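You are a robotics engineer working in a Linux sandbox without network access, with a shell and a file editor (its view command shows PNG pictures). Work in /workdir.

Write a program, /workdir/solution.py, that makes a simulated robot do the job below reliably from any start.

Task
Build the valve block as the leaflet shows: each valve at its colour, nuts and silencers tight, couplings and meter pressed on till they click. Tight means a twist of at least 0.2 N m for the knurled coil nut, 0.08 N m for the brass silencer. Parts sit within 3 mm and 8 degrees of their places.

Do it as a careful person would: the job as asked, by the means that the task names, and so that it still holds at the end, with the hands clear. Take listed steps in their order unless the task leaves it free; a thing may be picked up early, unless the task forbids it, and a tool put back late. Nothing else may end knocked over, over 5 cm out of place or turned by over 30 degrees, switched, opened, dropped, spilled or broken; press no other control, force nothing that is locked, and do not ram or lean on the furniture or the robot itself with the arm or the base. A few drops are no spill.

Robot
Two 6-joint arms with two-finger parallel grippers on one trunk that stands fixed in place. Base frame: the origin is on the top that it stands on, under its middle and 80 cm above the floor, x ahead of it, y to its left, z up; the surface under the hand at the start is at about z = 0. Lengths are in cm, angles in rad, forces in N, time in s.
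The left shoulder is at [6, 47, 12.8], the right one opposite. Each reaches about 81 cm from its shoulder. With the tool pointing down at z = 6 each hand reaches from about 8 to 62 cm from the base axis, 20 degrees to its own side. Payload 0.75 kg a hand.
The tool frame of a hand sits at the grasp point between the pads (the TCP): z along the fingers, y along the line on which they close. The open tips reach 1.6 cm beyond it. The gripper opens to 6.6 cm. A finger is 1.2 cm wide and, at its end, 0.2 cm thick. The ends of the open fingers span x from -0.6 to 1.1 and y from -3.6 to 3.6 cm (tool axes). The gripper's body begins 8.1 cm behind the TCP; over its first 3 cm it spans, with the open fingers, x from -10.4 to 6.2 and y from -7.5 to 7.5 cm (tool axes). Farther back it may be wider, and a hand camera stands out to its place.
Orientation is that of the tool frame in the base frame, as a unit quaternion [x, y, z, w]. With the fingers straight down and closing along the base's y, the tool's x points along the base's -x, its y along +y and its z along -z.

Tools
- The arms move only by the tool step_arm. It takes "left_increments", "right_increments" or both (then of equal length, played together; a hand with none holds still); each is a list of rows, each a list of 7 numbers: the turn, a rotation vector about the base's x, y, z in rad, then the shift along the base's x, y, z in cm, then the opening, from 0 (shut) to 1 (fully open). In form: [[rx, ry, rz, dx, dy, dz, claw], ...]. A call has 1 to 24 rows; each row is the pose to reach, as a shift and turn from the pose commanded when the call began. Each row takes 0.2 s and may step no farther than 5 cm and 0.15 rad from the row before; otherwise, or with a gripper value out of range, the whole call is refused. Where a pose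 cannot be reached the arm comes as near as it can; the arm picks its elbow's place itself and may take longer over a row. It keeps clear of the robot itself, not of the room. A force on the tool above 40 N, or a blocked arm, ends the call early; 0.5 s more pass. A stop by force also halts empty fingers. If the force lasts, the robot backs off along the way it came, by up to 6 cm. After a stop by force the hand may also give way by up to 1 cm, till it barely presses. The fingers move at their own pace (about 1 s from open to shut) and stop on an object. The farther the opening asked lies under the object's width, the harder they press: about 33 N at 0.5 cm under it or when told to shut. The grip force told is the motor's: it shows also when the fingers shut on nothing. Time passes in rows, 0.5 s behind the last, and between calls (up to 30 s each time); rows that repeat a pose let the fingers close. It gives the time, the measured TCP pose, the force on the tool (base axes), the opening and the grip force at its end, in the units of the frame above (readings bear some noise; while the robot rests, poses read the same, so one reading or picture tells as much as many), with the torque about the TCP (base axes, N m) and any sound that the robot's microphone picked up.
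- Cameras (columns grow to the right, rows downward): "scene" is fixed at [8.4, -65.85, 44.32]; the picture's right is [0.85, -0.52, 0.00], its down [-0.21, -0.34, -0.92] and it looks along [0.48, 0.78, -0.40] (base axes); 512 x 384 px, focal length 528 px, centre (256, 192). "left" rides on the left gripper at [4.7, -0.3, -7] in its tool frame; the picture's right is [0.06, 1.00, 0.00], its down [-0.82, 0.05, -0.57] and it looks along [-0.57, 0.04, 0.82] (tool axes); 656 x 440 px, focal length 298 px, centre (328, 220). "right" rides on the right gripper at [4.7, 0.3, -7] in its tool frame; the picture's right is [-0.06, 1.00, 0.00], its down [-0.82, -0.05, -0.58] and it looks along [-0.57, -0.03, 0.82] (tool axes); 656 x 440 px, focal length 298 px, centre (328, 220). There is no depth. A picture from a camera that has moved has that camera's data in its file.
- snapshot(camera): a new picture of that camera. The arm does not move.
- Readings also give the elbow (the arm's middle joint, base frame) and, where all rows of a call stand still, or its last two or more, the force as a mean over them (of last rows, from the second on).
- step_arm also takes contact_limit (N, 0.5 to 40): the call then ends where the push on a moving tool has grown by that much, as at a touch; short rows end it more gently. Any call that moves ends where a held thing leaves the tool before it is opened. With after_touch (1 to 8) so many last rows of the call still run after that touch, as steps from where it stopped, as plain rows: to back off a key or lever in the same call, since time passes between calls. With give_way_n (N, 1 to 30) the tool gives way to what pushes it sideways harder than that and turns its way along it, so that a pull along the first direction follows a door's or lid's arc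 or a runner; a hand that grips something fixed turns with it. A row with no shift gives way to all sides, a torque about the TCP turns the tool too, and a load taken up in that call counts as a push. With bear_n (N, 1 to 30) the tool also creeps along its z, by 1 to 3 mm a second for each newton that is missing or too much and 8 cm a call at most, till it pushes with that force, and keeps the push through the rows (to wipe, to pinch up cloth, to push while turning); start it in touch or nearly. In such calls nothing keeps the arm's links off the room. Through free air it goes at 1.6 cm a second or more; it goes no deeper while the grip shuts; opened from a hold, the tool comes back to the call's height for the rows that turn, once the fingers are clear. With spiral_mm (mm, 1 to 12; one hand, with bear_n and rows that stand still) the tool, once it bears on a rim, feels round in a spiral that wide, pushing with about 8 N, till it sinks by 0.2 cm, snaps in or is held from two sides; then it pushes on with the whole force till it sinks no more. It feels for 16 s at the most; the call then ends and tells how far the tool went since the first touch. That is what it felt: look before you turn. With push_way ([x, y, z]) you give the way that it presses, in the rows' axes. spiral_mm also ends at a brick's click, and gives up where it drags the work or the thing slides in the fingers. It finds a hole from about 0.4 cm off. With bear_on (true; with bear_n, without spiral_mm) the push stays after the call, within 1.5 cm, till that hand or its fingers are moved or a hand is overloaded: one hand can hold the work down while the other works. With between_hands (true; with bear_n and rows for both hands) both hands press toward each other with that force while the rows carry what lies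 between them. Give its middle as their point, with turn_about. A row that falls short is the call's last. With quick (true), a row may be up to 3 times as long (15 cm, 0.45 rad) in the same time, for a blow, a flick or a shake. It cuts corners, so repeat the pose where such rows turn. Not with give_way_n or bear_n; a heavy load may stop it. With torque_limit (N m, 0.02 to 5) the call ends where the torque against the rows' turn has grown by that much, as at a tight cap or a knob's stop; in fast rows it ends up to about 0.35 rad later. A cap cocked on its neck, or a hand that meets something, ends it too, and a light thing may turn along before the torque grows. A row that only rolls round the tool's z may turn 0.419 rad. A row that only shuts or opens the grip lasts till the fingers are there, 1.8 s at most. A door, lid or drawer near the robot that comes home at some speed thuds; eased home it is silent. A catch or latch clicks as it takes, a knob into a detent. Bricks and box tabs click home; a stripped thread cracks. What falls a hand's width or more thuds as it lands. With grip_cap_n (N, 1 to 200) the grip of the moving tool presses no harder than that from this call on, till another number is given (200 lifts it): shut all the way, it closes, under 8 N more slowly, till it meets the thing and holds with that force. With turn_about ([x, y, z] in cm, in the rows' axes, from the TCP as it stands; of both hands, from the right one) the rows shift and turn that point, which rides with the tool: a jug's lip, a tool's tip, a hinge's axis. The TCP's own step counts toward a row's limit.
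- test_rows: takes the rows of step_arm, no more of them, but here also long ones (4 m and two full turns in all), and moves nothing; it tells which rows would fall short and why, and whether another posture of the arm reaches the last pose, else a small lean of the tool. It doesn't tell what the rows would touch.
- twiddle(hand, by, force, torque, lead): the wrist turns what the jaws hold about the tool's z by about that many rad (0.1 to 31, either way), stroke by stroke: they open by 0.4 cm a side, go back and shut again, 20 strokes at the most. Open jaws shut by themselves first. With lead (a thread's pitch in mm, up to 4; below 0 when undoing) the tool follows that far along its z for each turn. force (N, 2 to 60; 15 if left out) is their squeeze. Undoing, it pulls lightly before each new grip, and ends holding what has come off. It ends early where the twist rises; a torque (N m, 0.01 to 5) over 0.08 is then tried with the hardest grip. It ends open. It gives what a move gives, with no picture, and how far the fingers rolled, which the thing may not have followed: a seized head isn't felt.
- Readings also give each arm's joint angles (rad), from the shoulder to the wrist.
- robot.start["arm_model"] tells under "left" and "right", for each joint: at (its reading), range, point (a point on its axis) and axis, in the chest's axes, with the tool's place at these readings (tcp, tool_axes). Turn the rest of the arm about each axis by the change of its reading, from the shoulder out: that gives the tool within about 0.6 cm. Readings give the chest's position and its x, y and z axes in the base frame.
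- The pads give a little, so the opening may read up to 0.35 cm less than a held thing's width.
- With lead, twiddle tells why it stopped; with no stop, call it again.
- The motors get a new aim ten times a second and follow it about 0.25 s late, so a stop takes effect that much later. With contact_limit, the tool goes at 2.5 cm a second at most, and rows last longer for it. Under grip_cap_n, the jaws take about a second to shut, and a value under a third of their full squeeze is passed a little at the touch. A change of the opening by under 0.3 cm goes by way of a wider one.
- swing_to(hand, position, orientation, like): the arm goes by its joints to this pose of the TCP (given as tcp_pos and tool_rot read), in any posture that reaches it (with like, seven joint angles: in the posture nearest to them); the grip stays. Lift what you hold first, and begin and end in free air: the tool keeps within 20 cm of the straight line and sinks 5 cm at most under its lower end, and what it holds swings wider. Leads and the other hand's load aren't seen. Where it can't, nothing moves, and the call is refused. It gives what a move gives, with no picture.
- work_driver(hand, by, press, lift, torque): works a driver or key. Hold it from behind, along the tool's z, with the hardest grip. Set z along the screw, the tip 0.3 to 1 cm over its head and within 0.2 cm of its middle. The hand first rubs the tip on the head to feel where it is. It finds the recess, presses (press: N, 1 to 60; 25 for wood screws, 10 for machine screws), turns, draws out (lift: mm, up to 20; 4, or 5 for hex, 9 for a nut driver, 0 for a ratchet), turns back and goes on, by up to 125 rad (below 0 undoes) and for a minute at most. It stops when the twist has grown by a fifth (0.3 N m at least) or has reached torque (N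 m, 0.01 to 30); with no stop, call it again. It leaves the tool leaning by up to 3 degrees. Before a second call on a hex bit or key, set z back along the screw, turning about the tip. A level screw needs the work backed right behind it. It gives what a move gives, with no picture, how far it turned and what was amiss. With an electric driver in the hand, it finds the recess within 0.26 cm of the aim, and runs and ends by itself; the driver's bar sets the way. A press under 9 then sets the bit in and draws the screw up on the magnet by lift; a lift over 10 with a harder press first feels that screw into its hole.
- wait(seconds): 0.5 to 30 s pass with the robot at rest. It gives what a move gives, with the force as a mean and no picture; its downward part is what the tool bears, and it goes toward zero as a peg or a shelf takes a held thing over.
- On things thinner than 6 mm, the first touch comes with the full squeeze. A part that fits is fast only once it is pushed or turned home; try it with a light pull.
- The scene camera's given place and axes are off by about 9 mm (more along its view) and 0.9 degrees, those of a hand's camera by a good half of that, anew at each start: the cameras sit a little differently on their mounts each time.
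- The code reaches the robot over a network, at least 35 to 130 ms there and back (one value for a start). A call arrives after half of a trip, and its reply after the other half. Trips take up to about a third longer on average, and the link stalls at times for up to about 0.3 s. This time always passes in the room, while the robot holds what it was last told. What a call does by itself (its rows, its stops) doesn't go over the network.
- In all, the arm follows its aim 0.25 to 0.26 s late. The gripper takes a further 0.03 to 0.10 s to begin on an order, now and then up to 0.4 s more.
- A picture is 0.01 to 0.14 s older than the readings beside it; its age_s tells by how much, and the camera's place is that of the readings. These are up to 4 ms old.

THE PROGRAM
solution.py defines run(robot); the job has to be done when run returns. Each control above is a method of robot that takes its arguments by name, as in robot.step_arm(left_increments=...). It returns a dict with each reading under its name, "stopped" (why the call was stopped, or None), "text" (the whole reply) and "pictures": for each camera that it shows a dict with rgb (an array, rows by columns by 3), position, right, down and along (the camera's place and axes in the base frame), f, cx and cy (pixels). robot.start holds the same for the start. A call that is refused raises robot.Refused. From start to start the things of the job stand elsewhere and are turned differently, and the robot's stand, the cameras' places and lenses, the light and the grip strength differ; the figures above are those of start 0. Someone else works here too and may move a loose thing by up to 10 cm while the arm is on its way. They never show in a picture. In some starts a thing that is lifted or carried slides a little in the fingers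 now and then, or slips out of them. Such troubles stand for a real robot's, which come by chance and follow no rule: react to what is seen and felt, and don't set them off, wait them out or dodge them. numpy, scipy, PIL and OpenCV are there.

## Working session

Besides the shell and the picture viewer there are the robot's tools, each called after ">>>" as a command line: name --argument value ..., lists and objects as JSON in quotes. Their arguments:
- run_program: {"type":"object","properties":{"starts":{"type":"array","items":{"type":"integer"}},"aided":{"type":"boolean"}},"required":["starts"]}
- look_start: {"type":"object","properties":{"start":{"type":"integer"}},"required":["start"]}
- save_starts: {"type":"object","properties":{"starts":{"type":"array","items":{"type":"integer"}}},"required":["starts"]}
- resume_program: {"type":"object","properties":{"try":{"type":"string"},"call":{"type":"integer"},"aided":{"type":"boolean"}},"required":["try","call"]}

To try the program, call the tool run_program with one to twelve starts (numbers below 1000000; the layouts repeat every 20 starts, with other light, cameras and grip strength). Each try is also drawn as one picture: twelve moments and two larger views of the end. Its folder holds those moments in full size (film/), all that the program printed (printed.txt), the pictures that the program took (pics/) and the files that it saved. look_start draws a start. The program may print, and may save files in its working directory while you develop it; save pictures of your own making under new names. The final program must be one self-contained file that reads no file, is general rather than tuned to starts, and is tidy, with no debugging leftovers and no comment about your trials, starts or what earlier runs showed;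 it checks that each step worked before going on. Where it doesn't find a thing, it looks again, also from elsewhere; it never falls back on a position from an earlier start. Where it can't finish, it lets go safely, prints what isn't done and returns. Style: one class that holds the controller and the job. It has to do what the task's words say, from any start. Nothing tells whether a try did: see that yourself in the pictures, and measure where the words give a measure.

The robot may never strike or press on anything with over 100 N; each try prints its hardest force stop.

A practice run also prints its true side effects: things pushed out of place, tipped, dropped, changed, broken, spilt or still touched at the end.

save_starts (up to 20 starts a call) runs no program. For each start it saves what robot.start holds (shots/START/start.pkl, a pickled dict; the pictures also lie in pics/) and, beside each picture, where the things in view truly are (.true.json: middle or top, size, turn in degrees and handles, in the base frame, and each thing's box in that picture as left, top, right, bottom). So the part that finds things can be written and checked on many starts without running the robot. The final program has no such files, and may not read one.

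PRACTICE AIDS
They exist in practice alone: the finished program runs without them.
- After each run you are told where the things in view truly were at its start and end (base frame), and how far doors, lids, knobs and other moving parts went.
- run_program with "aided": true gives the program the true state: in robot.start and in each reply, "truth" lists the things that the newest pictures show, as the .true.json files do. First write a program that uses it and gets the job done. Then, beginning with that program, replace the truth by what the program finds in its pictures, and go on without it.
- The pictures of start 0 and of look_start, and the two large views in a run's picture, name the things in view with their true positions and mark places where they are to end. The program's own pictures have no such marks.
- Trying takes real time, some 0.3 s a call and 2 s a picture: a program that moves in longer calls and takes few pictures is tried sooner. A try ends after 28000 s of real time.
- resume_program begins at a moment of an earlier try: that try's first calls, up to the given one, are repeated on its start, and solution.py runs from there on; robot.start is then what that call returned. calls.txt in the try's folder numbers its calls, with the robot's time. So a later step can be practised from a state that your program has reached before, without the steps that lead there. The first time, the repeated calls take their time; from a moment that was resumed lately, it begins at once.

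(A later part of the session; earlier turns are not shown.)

```bash
cd /workdir; cat src/e_find.py src/f_job.py
```

```text
# ---------------------------------------------------------------- finding things

def colour_map(image, tint):
    """How surely each pixel has a colour, from 0 to 1."""
    red, green, blue = np.moveaxis(image / (image.sum(2, keepdims=True) + 30), 2, 0)
    excess = {"red": (red - green - 0.15) / 0.1, "yellow": (np.minimum(red, green) - blue - 0.14) / 0.1,
              "blue": (blue - red - 0.1) / 0.1, "green": (green - red - 0.08) / 0.08}
    return excess[tint].clip(0, 1)


def find_manifold(view, camera, model):
    """Fits the manifold wherever a red, a yellow and a blue patch lie in a row, as its marks do."""
    patches = {}
    for tint in COLOUR_PLACES:
        pixels = (colour_map(view.image, tint) > 0.4) & ~view.hidden
        _, _, sizes, middles = cv2.connectedComponentsWithStats(pixels.astype(np.uint8))
        patches[tint] = middles[(sizes[:, 4] > 20) & (sizes[:, 4] < 2500)]
    guesses = []
    for ends in ((red, blue) for red in patches["red"] for blue in patches["blue"]):
        rays = np.c_[(ends - view.centre) / view.focal, np.ones(2)] @ camera[:3, :3].T
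        rays /= -rays[:, 2:]
        row = rays[1] - rays[0]
        middle = camera[:3, 3] + rays.mean(0) * (COLOUR_PLACES["blue"] - COLOUR_PLACES["red"]) / norm(row)
        gaps = norm(patches["yellow"] - project(view, apply(inv(camera), middle)), axis=1)
        if -2 < middle[2] < 10 and np.any(gaps < 0.12 * norm(ends[1] - ends[0])):
            marks = at(*middle, np.arctan2(row[1], row[0]) - np.pi / 2)
            guesses += [marks @ pose((0, lean, 0)) @ offset
                        for offset in (at(-MARK_X), at(6, 0, 1.1)) for lean in (0, -4 * DEG, 4 * DEG)]
    best, least = None, 0.64
    for guess in guesses:
        found = fit([(view, inv(camera), view.hidden)], model, guess, [0.1] * 3 + [3] * 3, (14, 8, 4, 2))
        if found.score > least and found.count > 200:
            best, least = found.pose, found.score
        if least > 0.75:
            break
    return best


def track_manifold(view, model):
    """Fits the manifold near the place where a view is expected to show it."""
    def from_start(start):
        found = fit([(view, inv(view.camera), view.hidden)], model, start, [1 * DEG] * 3 + [0.5] * 3, (12, 6, 3, 2))
        found.score *= found.count > 120
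        return found

    found = from_start(np.eye(4))
    if found.count > 80 and (found.score < 0.64 or norm(found.pose[:2, 3]) > 0.4):
        found = max(found, *(from_start(at(*start)) for start in ring(0.9, 0, corners=8)), key=lambda other: other.score)
    return found.pose if found.score > 0.55 else None


HUES = {"grey": (0, 0, 0.075), "green": (-0.21, 0.147, 0.16), "red": (0.45, 0.027, 0.25),
        "yellow": (0.092, 0.343, 0.15), "blue": (-0.17, -0.23, 0.22), "brass": (0.15, 0.17, 0.09),
        "bench": (0.058, 0.072, 0.075)}


def in_sight(view, points):
    """The pixels of those points that a view shows."""
    seen = apply(inv(view.camera), points)
    pixels = project(view, seen).round().astype(int)
    pixels = pixels[(seen[:, 2] > 1) & np.all((pixels >= 0) & (pixels < view.image.shape[1::-1]), 1)]
    return pixels[~view.hidden[pixels[:, 1], pixels[:, 0]]]


def colours_at(view, points):
    columns, rows = in_sight(view, points).T
    return view.image[rows, columns]


def likeness(view, hue, pixels):
    """How surely these pixels have a hue, from 0 to 1."""
    colours = cv2.remap(view.image, pixels.astype(np.float32), None, cv2.INTER_LINEAR) / view.hand.white
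    shares = -np.diff(colours, axis=2) / (colours.sum(2, keepdims=True) + 15)
    return np.clip(2.2 * (1 - np.hypot(*(shares[..., k] - HUES[hue][k] for k in (0, 1))) / HUES[hue][2]), 0, 1)


def sampled(picture, pixels):
    return cv2.remap(picture.astype(np.float32), pixels, None, cv2.INTER_NEAREST)


def roughness(view):
    """How surely there are edges round each pixel, from 0 to 1."""
    brightness = np.log(view.image.mean(2) + 20)
    return (np.abs(cv2.Laplacian(cv2.GaussianBlur(brightness, (0, 0), 1), -1)) * 120 - 0.5).clip(0, 1)


def spots(views, kind, scene, middle, size):
    """The places where the views show a patch of a kind's hue and size, best first.

    On the grey top of the manifold, a grey part shows by its edges instead.
    """
    cell, sums, corners = 0.2, 0, kind.painted
    grid = np.dstack(np.meshgrid(*(np.arange(-side / 2, side / 2, cell) + mid for side, mid in zip(size, middle))))
    floor = np.where(outside(BLOCK, grid).T < 0, BLOCK[4], MAT[4]) - 0.3
    grid = np.dstack([grid, floor + (corners[:, 2].max() + corners[:, 2].mean()) / 2]).astype(np.float32)
    for view in views:
        seen = cv2.transform(grid, inv(view.camera)[:3])
        pixels = project(view, seen).astype(np.float32)
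        known = [shape for shape in scene if kind.hue in ("grey", shape.tint)]
        clear, sure = ~silhouette(view, known, inv(view.camera), 4), likeness(view, kind.hue, pixels)
        if kind.hue == "grey":
            top = cv2.erode(silhouette(view, scene[1:2], inv(view.camera)).astype(np.uint8), np.ones((9, 9))) > 0
            top &= ~silhouette(view, scene[2:], inv(view.camera), 5)
            clear, sure = clear | top, np.where(sampled(top, pixels), sampled(roughness(view), pixels), sure)
        weight = sampled(clear & ~view.hidden, pixels) / np.sum(seen ** 2, 2) ** 3
        sums = sums + np.array([sure * weight, weight])
    share = sums[0] / np.maximum(sums[1], 1e-20)
    radius = norm(corners[:, :2], axis=1).max() / cell
    response = cv2.GaussianBlur(share, (0, 0), 0.6 * radius) - cv2.GaussianBlur(share, (0, 0), 1.5 * radius)
    peaks = (response == cv2.dilate(response, np.ones((2 * int(radius) + 1,) * 2))) & (response > 0.22)
    return grid[peaks][np.argsort(-response[peaks])].astype(float)


def attitudes(kind):
    """The turns in which a kind may lie: first the likely ones, then the rest."""
    def turned(count, *tilts):
        return [at(yaw=yaw) @ pose(np.array(tilt) * DEG) for tilt in tilts for yaw in np.arange(count) * 2 * np.pi / count]

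    if not kind.round:
        return turned(24, (0, 0, 0)), turned(20, (90, 0, 0), (-90, 0, 0), (0, 90, 0), (0, -90, 0))
    standing = [at(yaw=yaw * DEG) for yaw in kind.spins]
    return standing, turned(8, (0, 22, 0)) + turned(20, (0, 50, 0), (0, 90, 0)) + turned(1, (0, 180, 0))


def foot_of(kind, frame):
    return apply(frame, kind.corners)[:, 2].min()


def rested(view, kind, frame, level):
    """Slides a part along the line of sight till it rests on a level."""
    ray = apply(frame, kind.middle) - view.camera[:3, 3]
    return at(*ray * (level - foot_of(kind, frame)) / ray[2]) @ frame


def snapped(view, kind, frame, span):
    """Shifts a part across the picture, by up to span, to where it meets the most edges; gives their share too."""
    seen = inv(view.camera) @ frame
    edges = outline(view, kind.model, seen, view.hidden)
    if len(edges.points) < 12:
        return 0.0, frame
    scale = view.focal / apply(seen, kind.middle)[2]
    shifts = np.mgrid[-span:span:11j, -span:span:11j].reshape(2, -1).T
    pixels = project(view, apply(seen, edges.points[::2]))[:, None] + shifts * scale
    inner, outer = (cv2.remap(view.image, (pixels + side * edges.normals[::2, None]).astype(np.float32), None,
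                              cv2.INTER_LINEAR, borderMode=cv2.BORDER_REPLICATE) for side in (-1.5, 1.5))
    strength = edge_strength(inner - outer, edges.tints[::2]).clip(0)
    shares = edges.weights[::2] @ (strength / (strength + 12)) / edges.weights[::2].sum()
    return shares.max(), at(*view.camera[:3, :2] @ shifts[shares.argmax()]) @ frame


def unevenness(view, points):
    """How much the brightness varies along a ring of points."""
    brightness = np.log(colours_at(view, points).mean(1) + 20)
    return np.abs(brightness - np.roll(brightness, 2)).sum() / (len(brightness) + 1)


def merit_of(view, kind, found):
    """Rates a fit by its edges, and by the kind's hue lying inside its outline and not round it.

    A nut that stands the right way up also shows a plain top.
    """
    seen = inv(view.camera) @ found.pose
    scale = view.focal / apply(seen, kind.middle)[2]
    steps = np.arange(-36, 37) * scale / 10
    pixels = (np.dstack(np.meshgrid(steps, steps)) + project(view, apply(seen, kind.middle))).astype(np.float32)
    patch = SimpleNamespace(image=pixels, focal=view.focal * 10 / scale, centre=(view.centre - pixels[0, 0]) * 10 / scale)
    clear = sampled(~view.hidden, pixels)
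    hue = likeness(view, kind.hue, pixels) * clear
    inside = silhouette(patch, [face(kind.painted)], seen)
    around = silhouette(patch, kind.model, seen, 5) & ~silhouette(patch, kind.model, seen, 1)
    filled = hue[inside].sum() / (clear[inside].sum() + 1)
    spilt = 0.04 if kind.hue == "grey" and found.level == BLOCK[4] else hue[around].sum() / (hue[inside].sum() + 1)
    uneven = unevenness(view, apply(found.pose, ring(0.85, 1.45))) if kind is NUT and found.pose[2, 2] > 0.5 else 0
    return found.score * min(1, 0.2 + filled) / (1 + 5 * spilt + 5 * max(0, uneven - 0.05))


def fit_resting(view, kind, guess, level, reaches):
    """Fits a part that rests on a level."""
    guess = rested(view, kind, guess, level)
    found = fit([(view, inv(view.camera), view.hidden)], kind.model, guess, [0.06, 0.06, 0.2, 0.3, 0.3, 0.006],
                reaches, axes=pose(guess[:3, :3].T, kind.middle))
    found.level = level
    found.merit = merit_of(view, kind, found)
    return found


def identify(view, kind, spot, levels, thorough=True):
    """The best fit of a kind at a spot. Other attitudes are tried where the upright one leaves doubt."""
    reach = round(view.focal / norm(spot - view.camera[:3, 3]) * 0.15) + 2
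    patch = at(z=-(kind.painted[:, 2].max() + kind.painted[:, 2].min()) / 2)

    def best_of(guesses, span, keep):
        starts = [(*snapped(view, kind, rested(view, kind, guess, level), span), level) for guess, level in guesses]
        starts = sorted(starts, key=lambda start: -start[0])[:keep]
        fits = sorted((fit_resting(view, kind, guess, level, (reach, 3)) for _, guess, level in starts),
                      key=lambda found: -found.merit)
        return max((fit_resting(view, kind, found.pose, found.level, (3, 2)) for found in fits[:3]),
                   key=lambda found: found.merit)

    def polished(best):
        for _ in range(3):
            middle = at(*apply(best.pose, kind.middle))
            nudges = [pose(step * 13 * DEG) for step in np.r_[np.eye(3), -np.eye(3), np.zeros((1, 3))]]
            other = best_of([(middle @ nudge @ inv(middle) @ best.pose, level) for nudge in nudges for level in levels], 0.3, 5)
            if other.merit < best.merit + 0.02:
                break
            best = other
        return best

    likely, unlikely = ([(at(*spot) @ turn @ patch, level) for turn in turns for level in levels] for turns in attitudes(kind))
    best = best_of(likely, 0.45, 6)
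    if thorough and best.merit < 0.85:
        best = polished(best)
    if thorough and best.merit < 0.7:
        other = polished(best_of(unlikely, 0.6, 12))
        if other.merit > best.merit + 0.04:
            best = other
    return best


# ---------------------------------------------------------------- the controller and the job

PLAY = np.array([0.3, 1.5, 0.5, 0.4, 0.45, 0.4]) * DEG   # command that a joint's friction takes up when it turns back
STIFFNESS = 22   # the newtons with which a hand presses for each cm that it is kept from its command
BLOCKED = 15   # the push from below that friction alone doesn't explain
CLEAR = 8.8   # the height at which the hand and its load pass over everything
STANDOFF = 5.5   # how far the hand stays back for a close look at a part
STROKE = 2.85   # how far the wrist rolls to either side to turn a threaded part
IDLE_TORQUE = 0.035   # the share of the wrist's own friction in its torque reading

# Where the hands look at the bench from: x, y to the hand's own side, and the pitch in degrees.
SURVEYS = [[(20, 28, 0), (31, 32, 0), (41, 30, 12), (38, 12, 15), (29, 10, 0), (19, 9, 0)],
           [(14, 20, -12), (24, 44, 0), (36, 42, 10), (34, 22, 0), (33, 4, 22), (24, 3, 0), (15, 8, -10)]]
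# How the hands look at the manifold to calibrate: yaw, pitch and roll in degrees, and the distance.
CALIBRATION = [(0, 0, 0, 24), (0, 28, 0, 23), (0, 10, -25, 26), (-55, 0, 0, 23), (-100, 28, 0, 28),
               (-25, 15, 0, 27), (20, 15, -10, 25), (-75, 15, 0, 26)]


class Setback(Exception):
    """A step didn't work out, so the part has to be looked for again."""


class ValveBlockJob:
    """Calibrates both arms on the manifold, then fetches, fits and checks one part after the other."""

    def __init__(self, robot):
        self.robot = robot
        self.reply = robot.start
        self.base = np.eye(4)   # the robot's base in the manifold's frame
        self.bench = np.eye(4)   # the mat and what is round it, in the robot's base frame
        self.scene = manifold()   # with the parts that are on it
        self.seats = list(SEATS)   # those that are still to be filled
        self.loose = []   # the parts on the bench, in the robot's base frame
        self.ruled_out = []   # the places on the bench that have proved to be no part or no free spot
        self.failed_grips = []   # the tool's poses in which picking up didn't work, in the robot's base frame
        self.at_seat = False   # whether the present part may have got onto its peg
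        self.clicked = False
        self.hands = [self.new_hand("left", 1), self.new_hand("right", -1)]

    def new_hand(self, name, side):
        start = self.robot.start
        arm = arm_of(start, name)
        tool = self.read_pose(name)
        angles = inverse(arm, tool, arm.home)
        mount = inv(tool) @ self.camera_pose(start["pictures"][name])
        return SimpleNamespace(name=name, side=side, arm=arm, angles=angles, aim=angles, slack=np.zeros(6),
                               opening=FULL_OPENING, mount=mount, camera=mount, white=np.ones(3), errors=np.zeros(12),
                               sightings=[], held=None, parked=False)

    def note(self, *things):
        pass

    # ------------------------------------------------------------ readings

    def read_pose(self, name):
        return pose(Rotation.from_quat(self.reply[name + "_tool_rot"]).as_matrix(), self.reply[name + "_tcp_pos"])

    @staticmethod
    def camera_pose(picture):
        axes = np.transpose([picture["right"], picture["down"], picture["along"]])
        return pose(Rotation.from_matrix(axes).as_matrix(), picture["position"])

    def width(self, hand):
        return self.reply[hand.name + "_grip_width"]

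    def twisting(self, hand):
        """The torque about the vertical against a hand that screws something down."""
        return self.reply[hand.name + "_moment"][2]

    def listen(self, reply):
        self.clicked |= "snap" in str(reply.get("heard"))

    def note_pose(self, hand, tool, near):
        angles = inverse(hand.arm, tool, near)
< truncated lines 297-304 >

    def angles_for(self, hand, tool):
        """The readings at which the hand has this pose, or None if it can't take it."""
        angles = posture(hand.arm, inv(self.base) @ tool @ inv(pose(hand.errors[6:9], hand.errors[9:])))
        if angles is None:
            return None
        angles = wrapped(angles - hand.errors[:6])
        return angles if np.all(np.abs(angles - hand.arm.limits.mean(1)) < np.ptp(hand.arm.limits, 1) / 2 - 0.06) else None

    # ------------------------------------------------------------ moving

    def step(self, hand, rows, **options):
        """Plays twists of the commanded pose; tells whether all of them ran."""
        rows = [[*map(float, row), hand.opening / FULL_OPENING] for row in rows]
        self.reply = self.robot.step_arm(**{hand.name + "_increments": rows}, **options)
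        self.note_pose(hand, self.read_pose(hand.name), np.array(self.reply[hand.name + "_joint angles"])[JOINTS])
        self.listen(self.reply)
        ran = not self.reply["stopped"] and "out of reach" not in self.reply["text"]
        if not ran:
            hand.aim, hand.slack = hand.angles, np.zeros(6)
        if hand.held and ("left the tool" in str(self.reply["stopped"]) or self.width(hand) < hand.held.width - 0.8):
            hand.held, self.loose = None, []
            raise Setback("it slipped out of the fingers")
        return ran

    def play(self, hand, aims, **options):
        """Commands these joint angles row by row; tells whether all rows ran."""
        for first in range(0, len(aims), 24):
            part = aims[first:first + 24]
            start = forward(hand.arm, hand.aim)[0]
            hand.slack, hand.aim = hand.slack + part[-1] - hand.aim, part[-1]
            if not self.step(hand, [twist(start, forward(hand.arm, aim)[0]) for aim in part], **options):
                return False
        return True

    def rows_to(self, hand, start, end, pace):
        """Eases from one set of joint angles to another, by at most pace cm a row."""
        span = twist(forward(hand.arm, start)[0], forward(hand.arm, end)[0])
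        turn = max(norm(span[:3]), np.abs(end - start).max())
        count = int(np.ceil(max(norm(span[3:]) / pace, turn / min(0.125, 0.05 * pace), 0.3) * 1.1 + 0.6))
        while True:
            shares = np.cumsum(np.minimum(np.minimum(np.arange(1, count + 1), np.arange(count, 0, -1)), 2.5))
            aims = [start + (end - start) * share / shares[-1] for share in shares]
            frames = [forward(hand.arm, aim)[0] for aim in [start] + aims]
            steps = np.array([twist(a, b) for a, b in zip(frames, frames[1:])])
            if norm(steps[:, :3], axis=1).max() < 0.14 and norm(steps[:, 3:], axis=1).max() < 4.7:
                return aims
            count += 1

    def move(self, hand, *goals, pace=4.0, **options):
        """Moves through joint readings; a joint that turns back first takes up its play."""
        aims, lead, slack = [], hand.aim - hand.angles, hand.slack
        for start, goal in zip([hand.angles, *goals], goals):
            needed = np.where(np.abs(goal - start) > 0.04 * DEG, np.sign(goal - start) * 0.45 * PLAY, slack)
            lead, slack = lead + needed - slack, needed
            aims += self.rows_to(hand, start + lead, goal + lead, pace)
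        return self.play(hand, aims, **options)

    @staticmethod
    def shouldered(hand, angles, height):
        """These angles, with the hand lifted by the shoulder alone, which doesn't make it sway."""
        return angles + np.eye(6)[1] * height / forward(hand.arm, angles)[1][5, 1]

    def reading_for(self, hand, tool):
        angles = self.angles_for(hand, tool)
        if angles is None:
            raise Setback("the hand can't take the pose")
        return angles

    def settle(self, hand, tool, across=0.15, along=0.15, tries=4):
        """Corrects the hand's pose till it is near enough; tells whether it got there."""
        goal = self.reading_for(hand, tool)
        for left in range(tries, -1, -1):
            error, push = twist(self.tool(hand), tool), self.reply[hand.name + "_ft_force"][2]
            if push > BLOCKED:
                self.play(hand, [self.shouldered(hand, hand.aim, push / STIFFNESS)])
                return False
            if norm(error[3:5]) < across and abs(error[5]) < along and norm(error[:3]) < 1.2 * DEG:
                return True
            change = goal - hand.angles
            if not left or not self.move(hand, hand.angles + np.where(np.abs(change) > 0.1 * DEG, 0.8 * change, 0)):
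                return False

    def drawn_in(self, hand, tool):
        """The nearest pose toward the shoulder that the hand takes with ease."""
        for _ in range(60):
            wrist = self.base[:3, :3] @ wrist_offset(hand.arm, inv(self.base) @ tool)
            if norm(wrist) < EASY_REACH:
                break
            tool = at(*-0.3 * wrist[:2] / norm(wrist[:2])) @ tool
        return tool

    @staticmethod
    def lowest(hand, tool):
        points = gripper(FULL_OPENING).points
        if hand.held:
            points = np.vstack([points, apply(hand.held.pose, hand.held.kind.corners)])
        return apply(tool, points)[:, 2].min()

    def overhead(self, hand, tool):
        return self.drawn_in(hand, raised(tool, max(0, CLEAR - self.lowest(hand, tool))))

    def lift(self, hand, height):
        """Takes the hand straight up."""
        tool, steps = self.tool(hand), np.linspace(0, height, int(height / 2.5) + 2)[1:]
        goals = [self.angles_for(hand, raised(tool, step)) for step in steps if step > 1.2]
        self.move(hand, self.shouldered(hand, hand.angles, 1.0), *(goal for goal in goals if goal is not None), pace=2)

    def travel(self, hand, tool):
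        """Goes up, across and down to a pose, with the other hand out of the way."""
        for other in self.hands:
            if other is not hand and not other.parked:
                self.park(other)
        hand.parked = False
        self.cross_to(hand, tool)

    def cross_to(self, hand, tool):
        now, goals = self.tool(hand), [self.reading_for(hand, tool)]
        span = twist(now, tool)
        if norm(span[3:5]) > 2 or norm(span[:3]) > 20 * DEG:
            up, over = self.angles_for(hand, self.overhead(hand, now)), self.reading_for(hand, self.overhead(hand, tool))
            if up is None:
                up = self.shouldered(hand, hand.angles, max(0, CLEAR - self.lowest(hand, now)))
            halfway = (up + over) / 2
            sag = CLEAR - self.lowest(hand, self.tool(hand, halfway))
            goals = [up, *([self.shouldered(hand, halfway, sag + 0.5)] if sag > 0.5 else []), over, *goals]
        distinct = [goal for goal, after in zip(goals, goals[1:]) if min(norm(goal - after), norm(goal - hand.angles)) > 0.01]
        if not self.move(hand, *distinct, goals[-1]):
            raise Setback("the arm was stopped on its way")

    def park(self, hand):
        self.cross_to(hand, self.base @ pointing((22, 38 * hand.side, 25)))
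        hand.parked = True

    def set_fingers(self, hand, opening, rows=1):
        hand.opening = min(opening, FULL_OPENING)
        self.step(hand, np.zeros((rows, 6)))

    def bear(self, hand, force, rows=np.zeros((8, 6)), **options):
        """Pushes the hand along its fingers with a force."""
        self.step(hand, rows, bear_n=force, **options)
        hand.aim, hand.slack = hand.angles, np.zeros(6)

    @staticmethod
    def rolled(hand):
        """How far the last joint is told to roll, clockwise as seen from behind the hand."""
        return -hand.side * hand.aim[5]

    def roll(self, hand, by, pace, still=0, **options):
        """Lets the arm go slack and rolls the last joint alone, by pace rad a row; tells whether it got there."""
        start = hand.aim - hand.slack * (np.arange(6) < 5)
        shares = [*np.linspace(0, 1, int(abs(by) / pace) + 2), *[1] * still]
        return self.play(hand, [start - np.eye(6)[5] * hand.side * by * share for share in shares], **options)

    # ------------------------------------------------------------ seeing

    def look(self, hand):
        """A picture of the hand's camera, taken at rest."""
        for _ in range(4):
            before = forward(hand.arm, hand.angles)[0]
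            reply = self.robot.snapshot(camera=hand.name)
            self.listen(reply)
            picture = reply["pictures"][hand.name]
            tool = self.camera_pose(picture) @ inv(hand.mount)
            self.note_pose(hand, tool, hand.angles)
            if norm(tool[:3, 3] - before[:3, 3]) < 0.13:
                break
        view = SimpleNamespace(image=cv2.GaussianBlur(picture["rgb"].astype(np.float32), (0, 0), 0.7),
                               focal=picture["f"], centre=np.array([picture["cx"], picture["cy"]]) - 0.5,
                               hand=hand, angles=hand.angles, width=self.width(hand), greys=np.zeros((0, 3)))
        self.frame_view(view)
        return view

    def frame_view(self, view):
        view.tool = self.tool(view.hand, view.angles)
        view.camera = view.tool @ view.hand.camera
        view.hidden = silhouette(view, fingers(view.width), inv(view.hand.camera), 4)

    def calibrate_camera(self, hand, views):
        """Finds the camera's true place on the hand from the fingers, which alone stay sharp in a mean of views."""
        mean = SimpleNamespace(**{**vars(views[0]), "image": np.mean([view.image for view in views], 0)})
        fits = [fit([(mean, inv(hand.mount), None)], fingers(mean.width), np.eye(4), [0.5 * DEG] * 3 + [0.4] * 3,
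                    (30, 15, 8, 4, 2), at(x, 0, z)) for x in (-0.6, 0, 0.6) for z in (-0.8, 0, 0.8)]
        hand.camera = inv(max(fits, key=lambda found: found.score).pose) @ hand.mount

    def calibrate_arms(self):
        """Fits the base's place and each arm's errors to all sightings of the manifold."""
        spread = np.r_[0.15 * DEG, 0.15 * DEG, 1, 30, 30, 30, np.tile([2 * DEG] * 6 + [0.3 * DEG] * 3 + [0.06] * 3, 2)]
        noise = np.array([0.25 * DEG] * 3 + [0.08] * 3)
        for tolerance in (100, 30, 8, 4, 4):
            level = np.r_[np.cross(UP, self.base[:3, 2])[:2], np.zeros(4)]
            information = np.diag(spread ** -2.0)
            pull = -information @ np.r_[level, self.hands[0].errors, self.hands[1].errors]
            for index, hand in enumerate(self.hands):
                for angles, seen in hand.sightings:
                    tool = self.tool(hand, angles)
                    slope = np.zeros((6, 30))
                    slope[:, :6] = np.eye(6)
                    slope[3:, :3] = np.cross(np.eye(3), tool[:3, 3]).T
                    joints = np.kron(np.eye(2), self.base[:3, :3]) @ forward(hand.arm, angles + hand.errors[:6])[1]
                    slope[:, 6 + 12 * index:18 + 12 * index] = np.c_[joints, np.kron(np.eye(2), tool[:3, :3])]
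                    slope, miss = slope / noise[:, None], twist(tool, seen) / noise
                    trust = 1 / (1 + (norm(miss) / tolerance) ** 2)
                    information += trust * slope.T @ slope
                    pull += trust * slope.T @ miss
            change = np.linalg.solve(information, pull)
            self.base = pose(change[:3], change[3:6]) @ self.base
            for hand, errors in zip(self.hands, change[6:].reshape(2, 12)):
                hand.errors = hand.errors + errors

    def sight_manifold(self, view, search=False):
        """Corrects a view's pose by the manifold in it; tells whether that could be seen."""
        block = track_manifold(view, self.scene) if view.hand.sightings else None
        if block is None and search:
            block = find_manifold(view, inv(self.base) @ view.camera, self.scene)
            if block is not None:
                if not any(hand.sightings for hand in self.hands):
                    self.base = inv(at(*block[:3, 3], yaw_of(block)))
                    self.frame_view(view)
                block = self.base @ block
        if block is None:
            return False
        view.tool, view.camera = inv(block) @ view.tool, inv(block) @ view.camera
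        return True

    def follow_manifold(self, view, search=False):
        """Shifts the job's frame to where a view shows the manifold, which stands loose on the mat."""
        expected = view.tool
        if not self.sight_manifold(view, search):
            return False
        turn = twist(expected, view.tool)[2]
        self.base = at(*view.tool[:3, 3], turn) @ at(*-expected[:3, 3]) @ self.base
        return True

    def survey(self, hand, stations):
        views = []
        for x, y, pitch in stations:
            self.travel(hand, self.drawn_in(hand, self.base @ pointing((x, y * hand.side, 23), 0, pitch * DEG)))
            views.append(self.look(hand))
        return views

    def view_of(self, hand, point, yaw, pitch, roll, distance):
        """A picture with a point in its middle; the angles are in degrees and mirrored for the right hand."""
        tool = pointing((0, 0, 0), yaw * hand.side * DEG, pitch * DEG, roll * hand.side * DEG)
        tool = at(*point - apply(tool, np.array([4.7, 0, -7]) + np.array([-0.2, 0, 0.98]) * distance)) @ tool
        self.travel(hand, self.overhead(hand, raised(tool, max(0, 13.5 - tool[2, 3]))))
        return self.look(hand)

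    def add_sighting(self, view):
        self.frame_view(view)
        if self.sight_manifold(view, search=True):
            view.hand.sightings.append((view.angles, view.tool))
            self.calibrate_arms()
            view.greys = colours_at(view, [(x, y, 0) for x in (-5.5, -3.5, -1.5, 2.4) for y in (-9, -3, 3, 9)])

    def calibrate(self):
        """Finds the manifold, and by it the errors of the arms and cameras. Gives the views that it took."""
        views = []
        for stations in SURVEYS:
            for hand in self.hands:
                fresh = self.survey(hand, stations)
                views += fresh
                self.calibrate_camera(hand, [view for view in views if view.hand is hand])
                for view in fresh[::-1]:
                    self.add_sighting(view)
            if any(hand.sightings for hand in self.hands):
                break
        else:
            raise Setback("the manifold isn't in sight")
        for hand in self.hands[::-1]:
            enough = len(hand.sightings) + 5
            for stance in CALIBRATION:
                if len(hand.sightings) < enough:
                    views.append(self.view_of(hand, (-2, 0, 0), *stance))
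                    self.add_sighting(views[-1])
            if len(hand.sightings) < 3:
                raise Setback(f"the {hand.name} camera doesn't show the manifold")
            greys = np.vstack([view.greys for view in views if view.hand is hand])
            greys = greys[greys.max(1) < 235]
            hand.white = np.median(greys / greys.mean(1, keepdims=True), 0)
        self.bench = inv(self.base)
        return views
```

```bash
cd /workdir; cat src/g_stock.py
```

```text
    # ------------------------------------------------------------ the loose parts

    def levels_at(self, point):
        """The heights on which a part at this place may rest."""
        levels, on_bench = [], apply(inv(self.base @ self.bench), point)
        for surface in (BLOCK, RACK, MAT, BOARD, TABLE):
            distance = outside(surface, point if surface is BLOCK else on_bench)
            if distance < 1:
                levels.append(surface[4])
            if distance < -1.9:
                return levels

    def middle_of(self, part):
        return apply(self.base @ part.place, part.kind.middle)

    def is_taken(self, point, parts):
        return any(norm((self.middle_of(part) - point)[:2]) < 0.5 + part.kind.width / 2 for part in parts)

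    def sight_part(self, view, kind, near, radius, others=(), thorough=True):
        """The best fit of a kind within a radius of a place, or None."""
        fits = [identify(view, kind, spot, self.levels_at(spot), thorough)
                for spot in spots([view], kind, self.scene, near, [2 * radius + 6] * 2)
                if norm((spot - near)[:2]) < radius and not self.is_taken(spot, others)]
        return max(fits, key=lambda found: found.merit, default=None)

    def part_from(self, kind, found):
        """A loose part from its fit. One that nearly stands upright is taken to stand."""
        frame = found.pose
        if kind is COIL or kind is GASKET:
            frame = max(frame, frame @ pose((np.pi, 0, 0), 2 * kind.middle), key=lambda either: either[2, 2])
        stands = tilt_of(frame) < 6 * DEG
        if stands:
            frame = at(*apply(frame, kind.middle)[:2], found.level, 0 if kind is METER else yaw_of(frame))
        return SimpleNamespace(kind=kind, place=inv(self.base) @ frame, level=found.level, stands=stands, merit=found.merit)

    def clear_views(self, views, spot):
        """The views that show a spot whole, the nearest first."""
        bodies = [shape.planes for shape in self.scene if shape.planes is not None]
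        views = [view for view in views if len(in_sight(view, spot + ring(1.7, 0, corners=8))) == 8
                 and not any(behind(planes, view.camera[:3, 3], spot[None])[0] for planes in bodies)]
        return sorted(views, key=lambda view: norm(view.camera[:3, 3] - spot) ** 2 / (view.camera[2, 3] - spot[2]))

    def missing(self, kind):
        return sum(seat.kind is kind for seat in self.seats) - sum(part.kind is kind for part in self.loose)

    def take_stock(self, views):
        """Lists the loose parts that the views show."""
        for view in views:
            self.frame_view(view)
        self.loose = []
        kinds = {seat.kind.name: seat.kind for seat in self.seats}.values()
        area = apply(self.base, (35, 0, 0)), (58, 112)
        candidates = [(kind, spot, self.clear_views(views, spot)) for kind in kinds
                      for spot in spots(views, kind, self.scene, *area)
                      if outside(BOARD, apply(inv(self.base @ self.bench), spot)) < 5 or abs(spot[1]) < 40
                      if not self.is_taken(spot, [other for other in self.ruled_out if other.kind is kind])]
        for rank, thorough, least in ((0, False, 0.6), (0, True, 0.52), (1, True, 0.52), (2, True, 0.35)):
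            fits = [(kind, self.sight_part(view, kind, spot, 1.8, thorough=thorough)) for kind, spot, clear in candidates
                    if self.missing(kind) and not self.is_taken(spot, self.loose)
                    for view in (clear[rank:rank + 1] if least > 0.5 else clear[:rank + 1])]
            parts = [self.part_from(kind, found) for kind, found in fits if found and found.merit > least]
            for part in sorted(parts, key=lambda part: -part.merit):
                if self.missing(part.kind) and not self.is_taken(self.middle_of(part), self.loose):
                    self.loose.append(part)

    def search(self, kind):
        """Looks over the bench, and then from other places, till no part of a kind is missing."""
        views = []
        for stations in SURVEYS:
            for hand in sorted(self.hands, key=lambda hand: hand.parked):
                hand.opening = FULL_OPENING
                views += self.survey(hand, stations)
            for view in views[::-1]:
                self.frame_view(view)
                if self.follow_manifold(view, search=True):
                    break
            self.take_stock(views)
            if not self.missing(kind):
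                return

    def choose(self, seat):
        """The loose part that is handiest for a seat."""
        if self.missing(seat.kind):
            self.search(seat.kind)
        shoulders = [apply(self.base, hand.arm.points[1]) for hand in self.hands_for(seat)]
        parts = [part for part in self.loose if part.kind is seat.kind]
        if not parts:
            raise Setback("it isn't in sight")
        return min(parts, key=lambda part: (part.level != BLOCK[4], norm(shoulders - self.middle_of(part), axis=1).min()))

    def look_again(self, hand, part):
        """Fixes a part's pose from close by, or from above if it has been moved."""
        others = [other for other in self.loose if other is not part]
        middle = self.middle_of(part)
        found = self.sight_part(self.look(hand), part.kind, middle, 2.8, others)
        for yaw in (0, -60):
            if not found or found.merit < 0.34:
                hand.opening = FULL_OPENING
                found = self.sight_part(self.view_of(hand, middle, yaw, 10, 0, 26), part.kind, middle, 13, others)
        if not found or found.merit < 0.34:
            self.ruled_out.append(part)
            self.loose = others
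            raise Setback("it is no longer where it was seen")
        vars(part).update(vars(self.part_from(part.kind, found)))

    # ------------------------------------------------------------ planning

    def obstacles(self, near, without=None):
        """The manifold and the loose parts round a place, as one solid."""
        model = self.scene + [shape for part in self.loose if part is not without
                              for shape in placed(part.kind.model, self.base @ part.place)]
        return solid([shape for shape in model if shape is model[0] or norm((shape.points.mean(0) - near)[:2]) < 17])

    def ground(self, margin=0.0):
        """The mat, the board and the table as one solid, widened by a margin."""
        surfaces = np.array([MAT, BOARD, TABLE]) + np.array([-1, 1, -1, 1, 0]) * margin
        return solid(placed([box(*surface, -9) for surface in surfaces], self.base @ self.bench))

    def strain(self, hand, tool):
        """A cost that grows toward the end of the arm's reach and with an unusual yaw of the hand."""
        distance = stretch(hand.arm, inv(self.base) @ tool)
        yaw = np.arctan2(-tool[0, 1], tool[1, 1])
        return 0.15 * max(0, distance - 55) + 0.25 * abs(wrapped(yaw + 0.3 * hand.side)) if distance < REACH else np.inf

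    @staticmethod
    def crowding(room):
        """A cost for the room that is left beside the hand."""
        return 4 * max(0, 0.9 - room) ** 2 if room > -0.1 else np.inf

    @staticmethod
    def grip_on(kind, spin=0.0, pitch=0.0):
        """The tool's pose in the axes of a part that it holds. A threaded part is held on the wrist's axis."""
        ahead = 0.05 if kind.torque else 0.3
        return pointing(UP * (kind.tips + TIPS - PADS), spin, pitch) @ at(-ahead, 0, -PADS)

    def hands_for(self, seat):
        """The hands that reach a seat."""
        tool = inv(self.base) @ at(*seat.place[:2], seat.peg + 0.6) @ self.grip_on(seat.kind)
        hands = sorted(self.hands, key=lambda hand: stretch(hand.arm, tool))
        return hands[:1] + [hand for hand in hands[1:] if stretch(hand.arm, tool) < max(EASY_REACH, stretch(hands[0].arm, tool) + 0.3)]

    def plan_seating(self, hand, seat, grip):
        """The cost of putting a part on its seat with this grip, and the part's pose there."""
        around = solid([shape for shape in self.scene if norm((shape.points.mean(0) - seat.place)[:2]) > 2])
        spin = np.arctan2(-grip[0, 1], grip[1, 1])
        best = np.inf, None
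        for yaw in [0] if seat.kind.keyed else np.array([0, 30, -30, 60, -60, 90, -90]) * DEG - spin:
            goal = at(*seat.place, yaw)
            tool, hover = goal @ grip, at(*seat.place[:2], seat.peg + 0.4, yaw) @ grip
            cost = 0.5 * abs(wrapped(yaw + spin))
            if cost < best[0] and self.angles_for(hand, hover) is not None and self.angles_for(hand, tool) is not None:
                cost += self.crowding(gap(gripper(seat.kind.width + 1), raised(tool, 0.9 - min(0.9, seat.kind.tips)), around) + 0.3)
                best = min(best, (cost, goal), key=lambda option: option[0])
        return best

    def plan_grip(self, part, seat):
        """The best hand and grip for a loose part, and whether that grip takes it straight to its seat."""
        kind, frame, able = part.kind, self.base @ part.place, self.hands_for(seat)
        level_spin = 0 if part.stands else np.arctan2(frame[2, 1], frame[2, 0])
        spins = np.arange(0, 360, 15) * DEG + level_spin if kind.round else np.arange(4) * np.pi / 2
        options = []
        for spin, pitch in product(spins, np.arange(-150, 151, 10)):
            grip = self.grip_on(kind, spin, pitch * DEG)
            tool, lengthwise = frame @ grip, not kind.round and abs(np.sin(spin)) > 0.5
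            if tool[2, 2] > -np.cos(48 * DEG) or abs(tool[2, 1]) > np.sin(26 * DEG):
                continue
            for hand in self.hands:
                direct = part.stands and pitch == 0 and not lengthwise and any(hand is other for other in able)
                cost = self.strain(hand, tool @ at(z=-STANDOFF)) + self.strain(hand, tool) + 2 * abs(tool[2, 1])
                cost += (0 if direct else 3) + 0.04 * abs(pitch) + 0.6 * (pitch < 0) + 3 * lengthwise
                if not hand.parked and norm(self.tool(hand)[:3, 3] - tool[:3, 3]) < 10:
                    cost += min(0.6, norm(twist(self.tool(hand), tool)[:3]))
                for miss in (twist(self.base @ other, tool) for other in self.failed_grips):
                    cost += 1.5 * (norm(miss[3:]) < 2 and norm(miss[:3]) < 28 * DEG)
                options.append(SimpleNamespace(cost=cost, hand=hand, grip=grip, direct=direct,
                                               width=kind.width + 1.1 * lengthwise))
        around, ground, ledges = self.obstacles(frame[:3, 3], part), self.ground(), self.ground(0.7)
        best, seatings = SimpleNamespace(cost=np.inf), {}
        for plan in sorted(options, key=lambda option: option.cost):
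            if plan.cost >= best.cost:
                break
            plan.opening = min(plan.width + 2, FULL_OPENING)
            shape = gripper(plan.opening)
            too_deep = max(0, 0.05 - gap(shape, frame @ plan.grip, ground))
            plan.grip = plan.grip @ at(z=-too_deep)
            tool = frame @ plan.grip
            if too_deep > 0.45 or gap(shape, tool, ground) < -0.05:
                continue
            plan.cost += self.crowding(gap(shape, tool, around)) + 2 * too_deep
            plan.cost += 2 * (-0.05 - gap(shape, tool, ledges)).clip(0)
            if plan.cost >= best.cost or any(self.angles_for(plan.hand, tool @ at(z=-back)) is None for back in (0, STANDOFF)):
                continue
            if plan.direct:
                key = (plan.hand.name, kind.keyed and plan.grip.tobytes())
                if key not in seatings:
                    seatings[key] = self.plan_seating(plan.hand, seat, plan.grip)[0]
                plan.direct = seatings[key] < np.inf
                plan.cost += min(seatings[key], 3)
            if plan.cost < best.cost:
                best = plan
        if best.cost == np.inf:
            raise Setback("no hand can get at it")
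        return best

    def free_spots(self, kind, margin):
        """Places on the mat, or else on the table, where a part can be put down, each with a cost."""
        x, y = np.mgrid[-19:14:0.5, -28:28.1:1.5].reshape(2, -1)
        on_bench = np.c_[x, y, np.where(x < BOARD[0], TABLE[4], MAT[4])]
        points = apply(self.base @ self.bench, on_bench)
        edge = np.where(x < BOARD[0], outside(BOARD, on_bench) - 2.5, -outside(MAT, on_bench))
        block = np.minimum(outside(BLOCK, points), outside(RACK, on_bench)) - kind.width / 2
        others = np.min([np.full(len(x), 9.0)] + [norm((points - self.middle_of(part))[:, :2], axis=1) - part.kind.width / 2
                                                  for part in self.loose + self.ruled_out], 0) - kind.width / 2
        costs = 2 * (x < BOARD[0]) + 0.7 * sum((want + margin - room).clip(0) for want, room in ((2, edge), (1.2, block), (3, others)))
        usable = (edge > 1.3) & (block > 0.8) & (others > 1.2) & (apply(inv(self.base), points)[:, 0] > 14)
        return points[usable], costs[usable]

    def plan_rest(self, hand, seat):
        """The pose in which to put the held part down: upright if that can be, and in reach for its seat."""
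        kind, held, taker = hand.held.kind, hand.held.pose, self.hands_for(seat)[0]
        lean = np.arctan2(-held[0, 2], -held[2, 2])
        pitches = {np.clip(lean, low * DEG, high * DEG) for low, high in ((-36, 53), (-30, 47), (-20, 35), (-8, 20))}
        stances = [(pitch, 2 * abs(lean - pitch) / kind.steady) for pitch in pitches if abs(lean - pitch) <= kind.steady]
        stances += [(pitch, 12) for pitch in lean + np.array([-1, 1]) * np.pi / 2 if -38 * DEG < pitch < 54 * DEG]
        points, costs = self.free_spots(kind, 0 if abs(lean) < 45 * DEG else 1.2)
        for other, height in ((taker, 9), (hand, 7)):
            reaches = norm(apply(inv(self.base), points) + UP * (height - WRIST[2]) - other.arm.points[1], axis=1)
            costs = costs + 0.08 * (reaches - 50).clip(0) + 1.5 * (reaches - EASY_REACH).clip(0)
        spread = [index for rank, index in enumerate(np.argsort(costs)[:240]) if rank < 6 or rank % 8 == 0]
        options = []
        for (pitch, effort), yaw in product(stances, np.arange(-180, 180, 15) * DEG):
            turn = pointing((0, 0, 0), yaw, pitch) @ held
            turn = at(*-turn[:2, 3], -foot_of(kind, turn)) @ turn
            for index in spread:
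                frame = at(*points[index]) @ turn
                cost = costs[index] + effort + self.strain(hand, raised(frame @ inv(held), 4))
                options.append((cost + 2 * kind.keyed * abs(yaw_of(frame)), frame))
        ground, shape, best = self.ground(), gripper(round(hand.held.width + 1.6, 1)), (np.inf, None)
        for cost, frame in sorted(options, key=lambda option: option[0]):
            if cost >= best[0]:
                break
            tool = frame @ inv(held)
            if gap(shape, tool, ground) > -0.3 and all(self.angles_for(hand, raised(tool, up)) is not None for up in (0, 4)):
                around = self.obstacles(frame[:3, 3])
                cost += self.crowding(min(gap(shape, tool, around), gap(kind.solid, frame, around) + 0.2))
                best = min(best, (cost, frame), key=lambda option: option[0])
        if best[1] is None:
            raise Setback("there is no free spot for it")
        return best[1]
```

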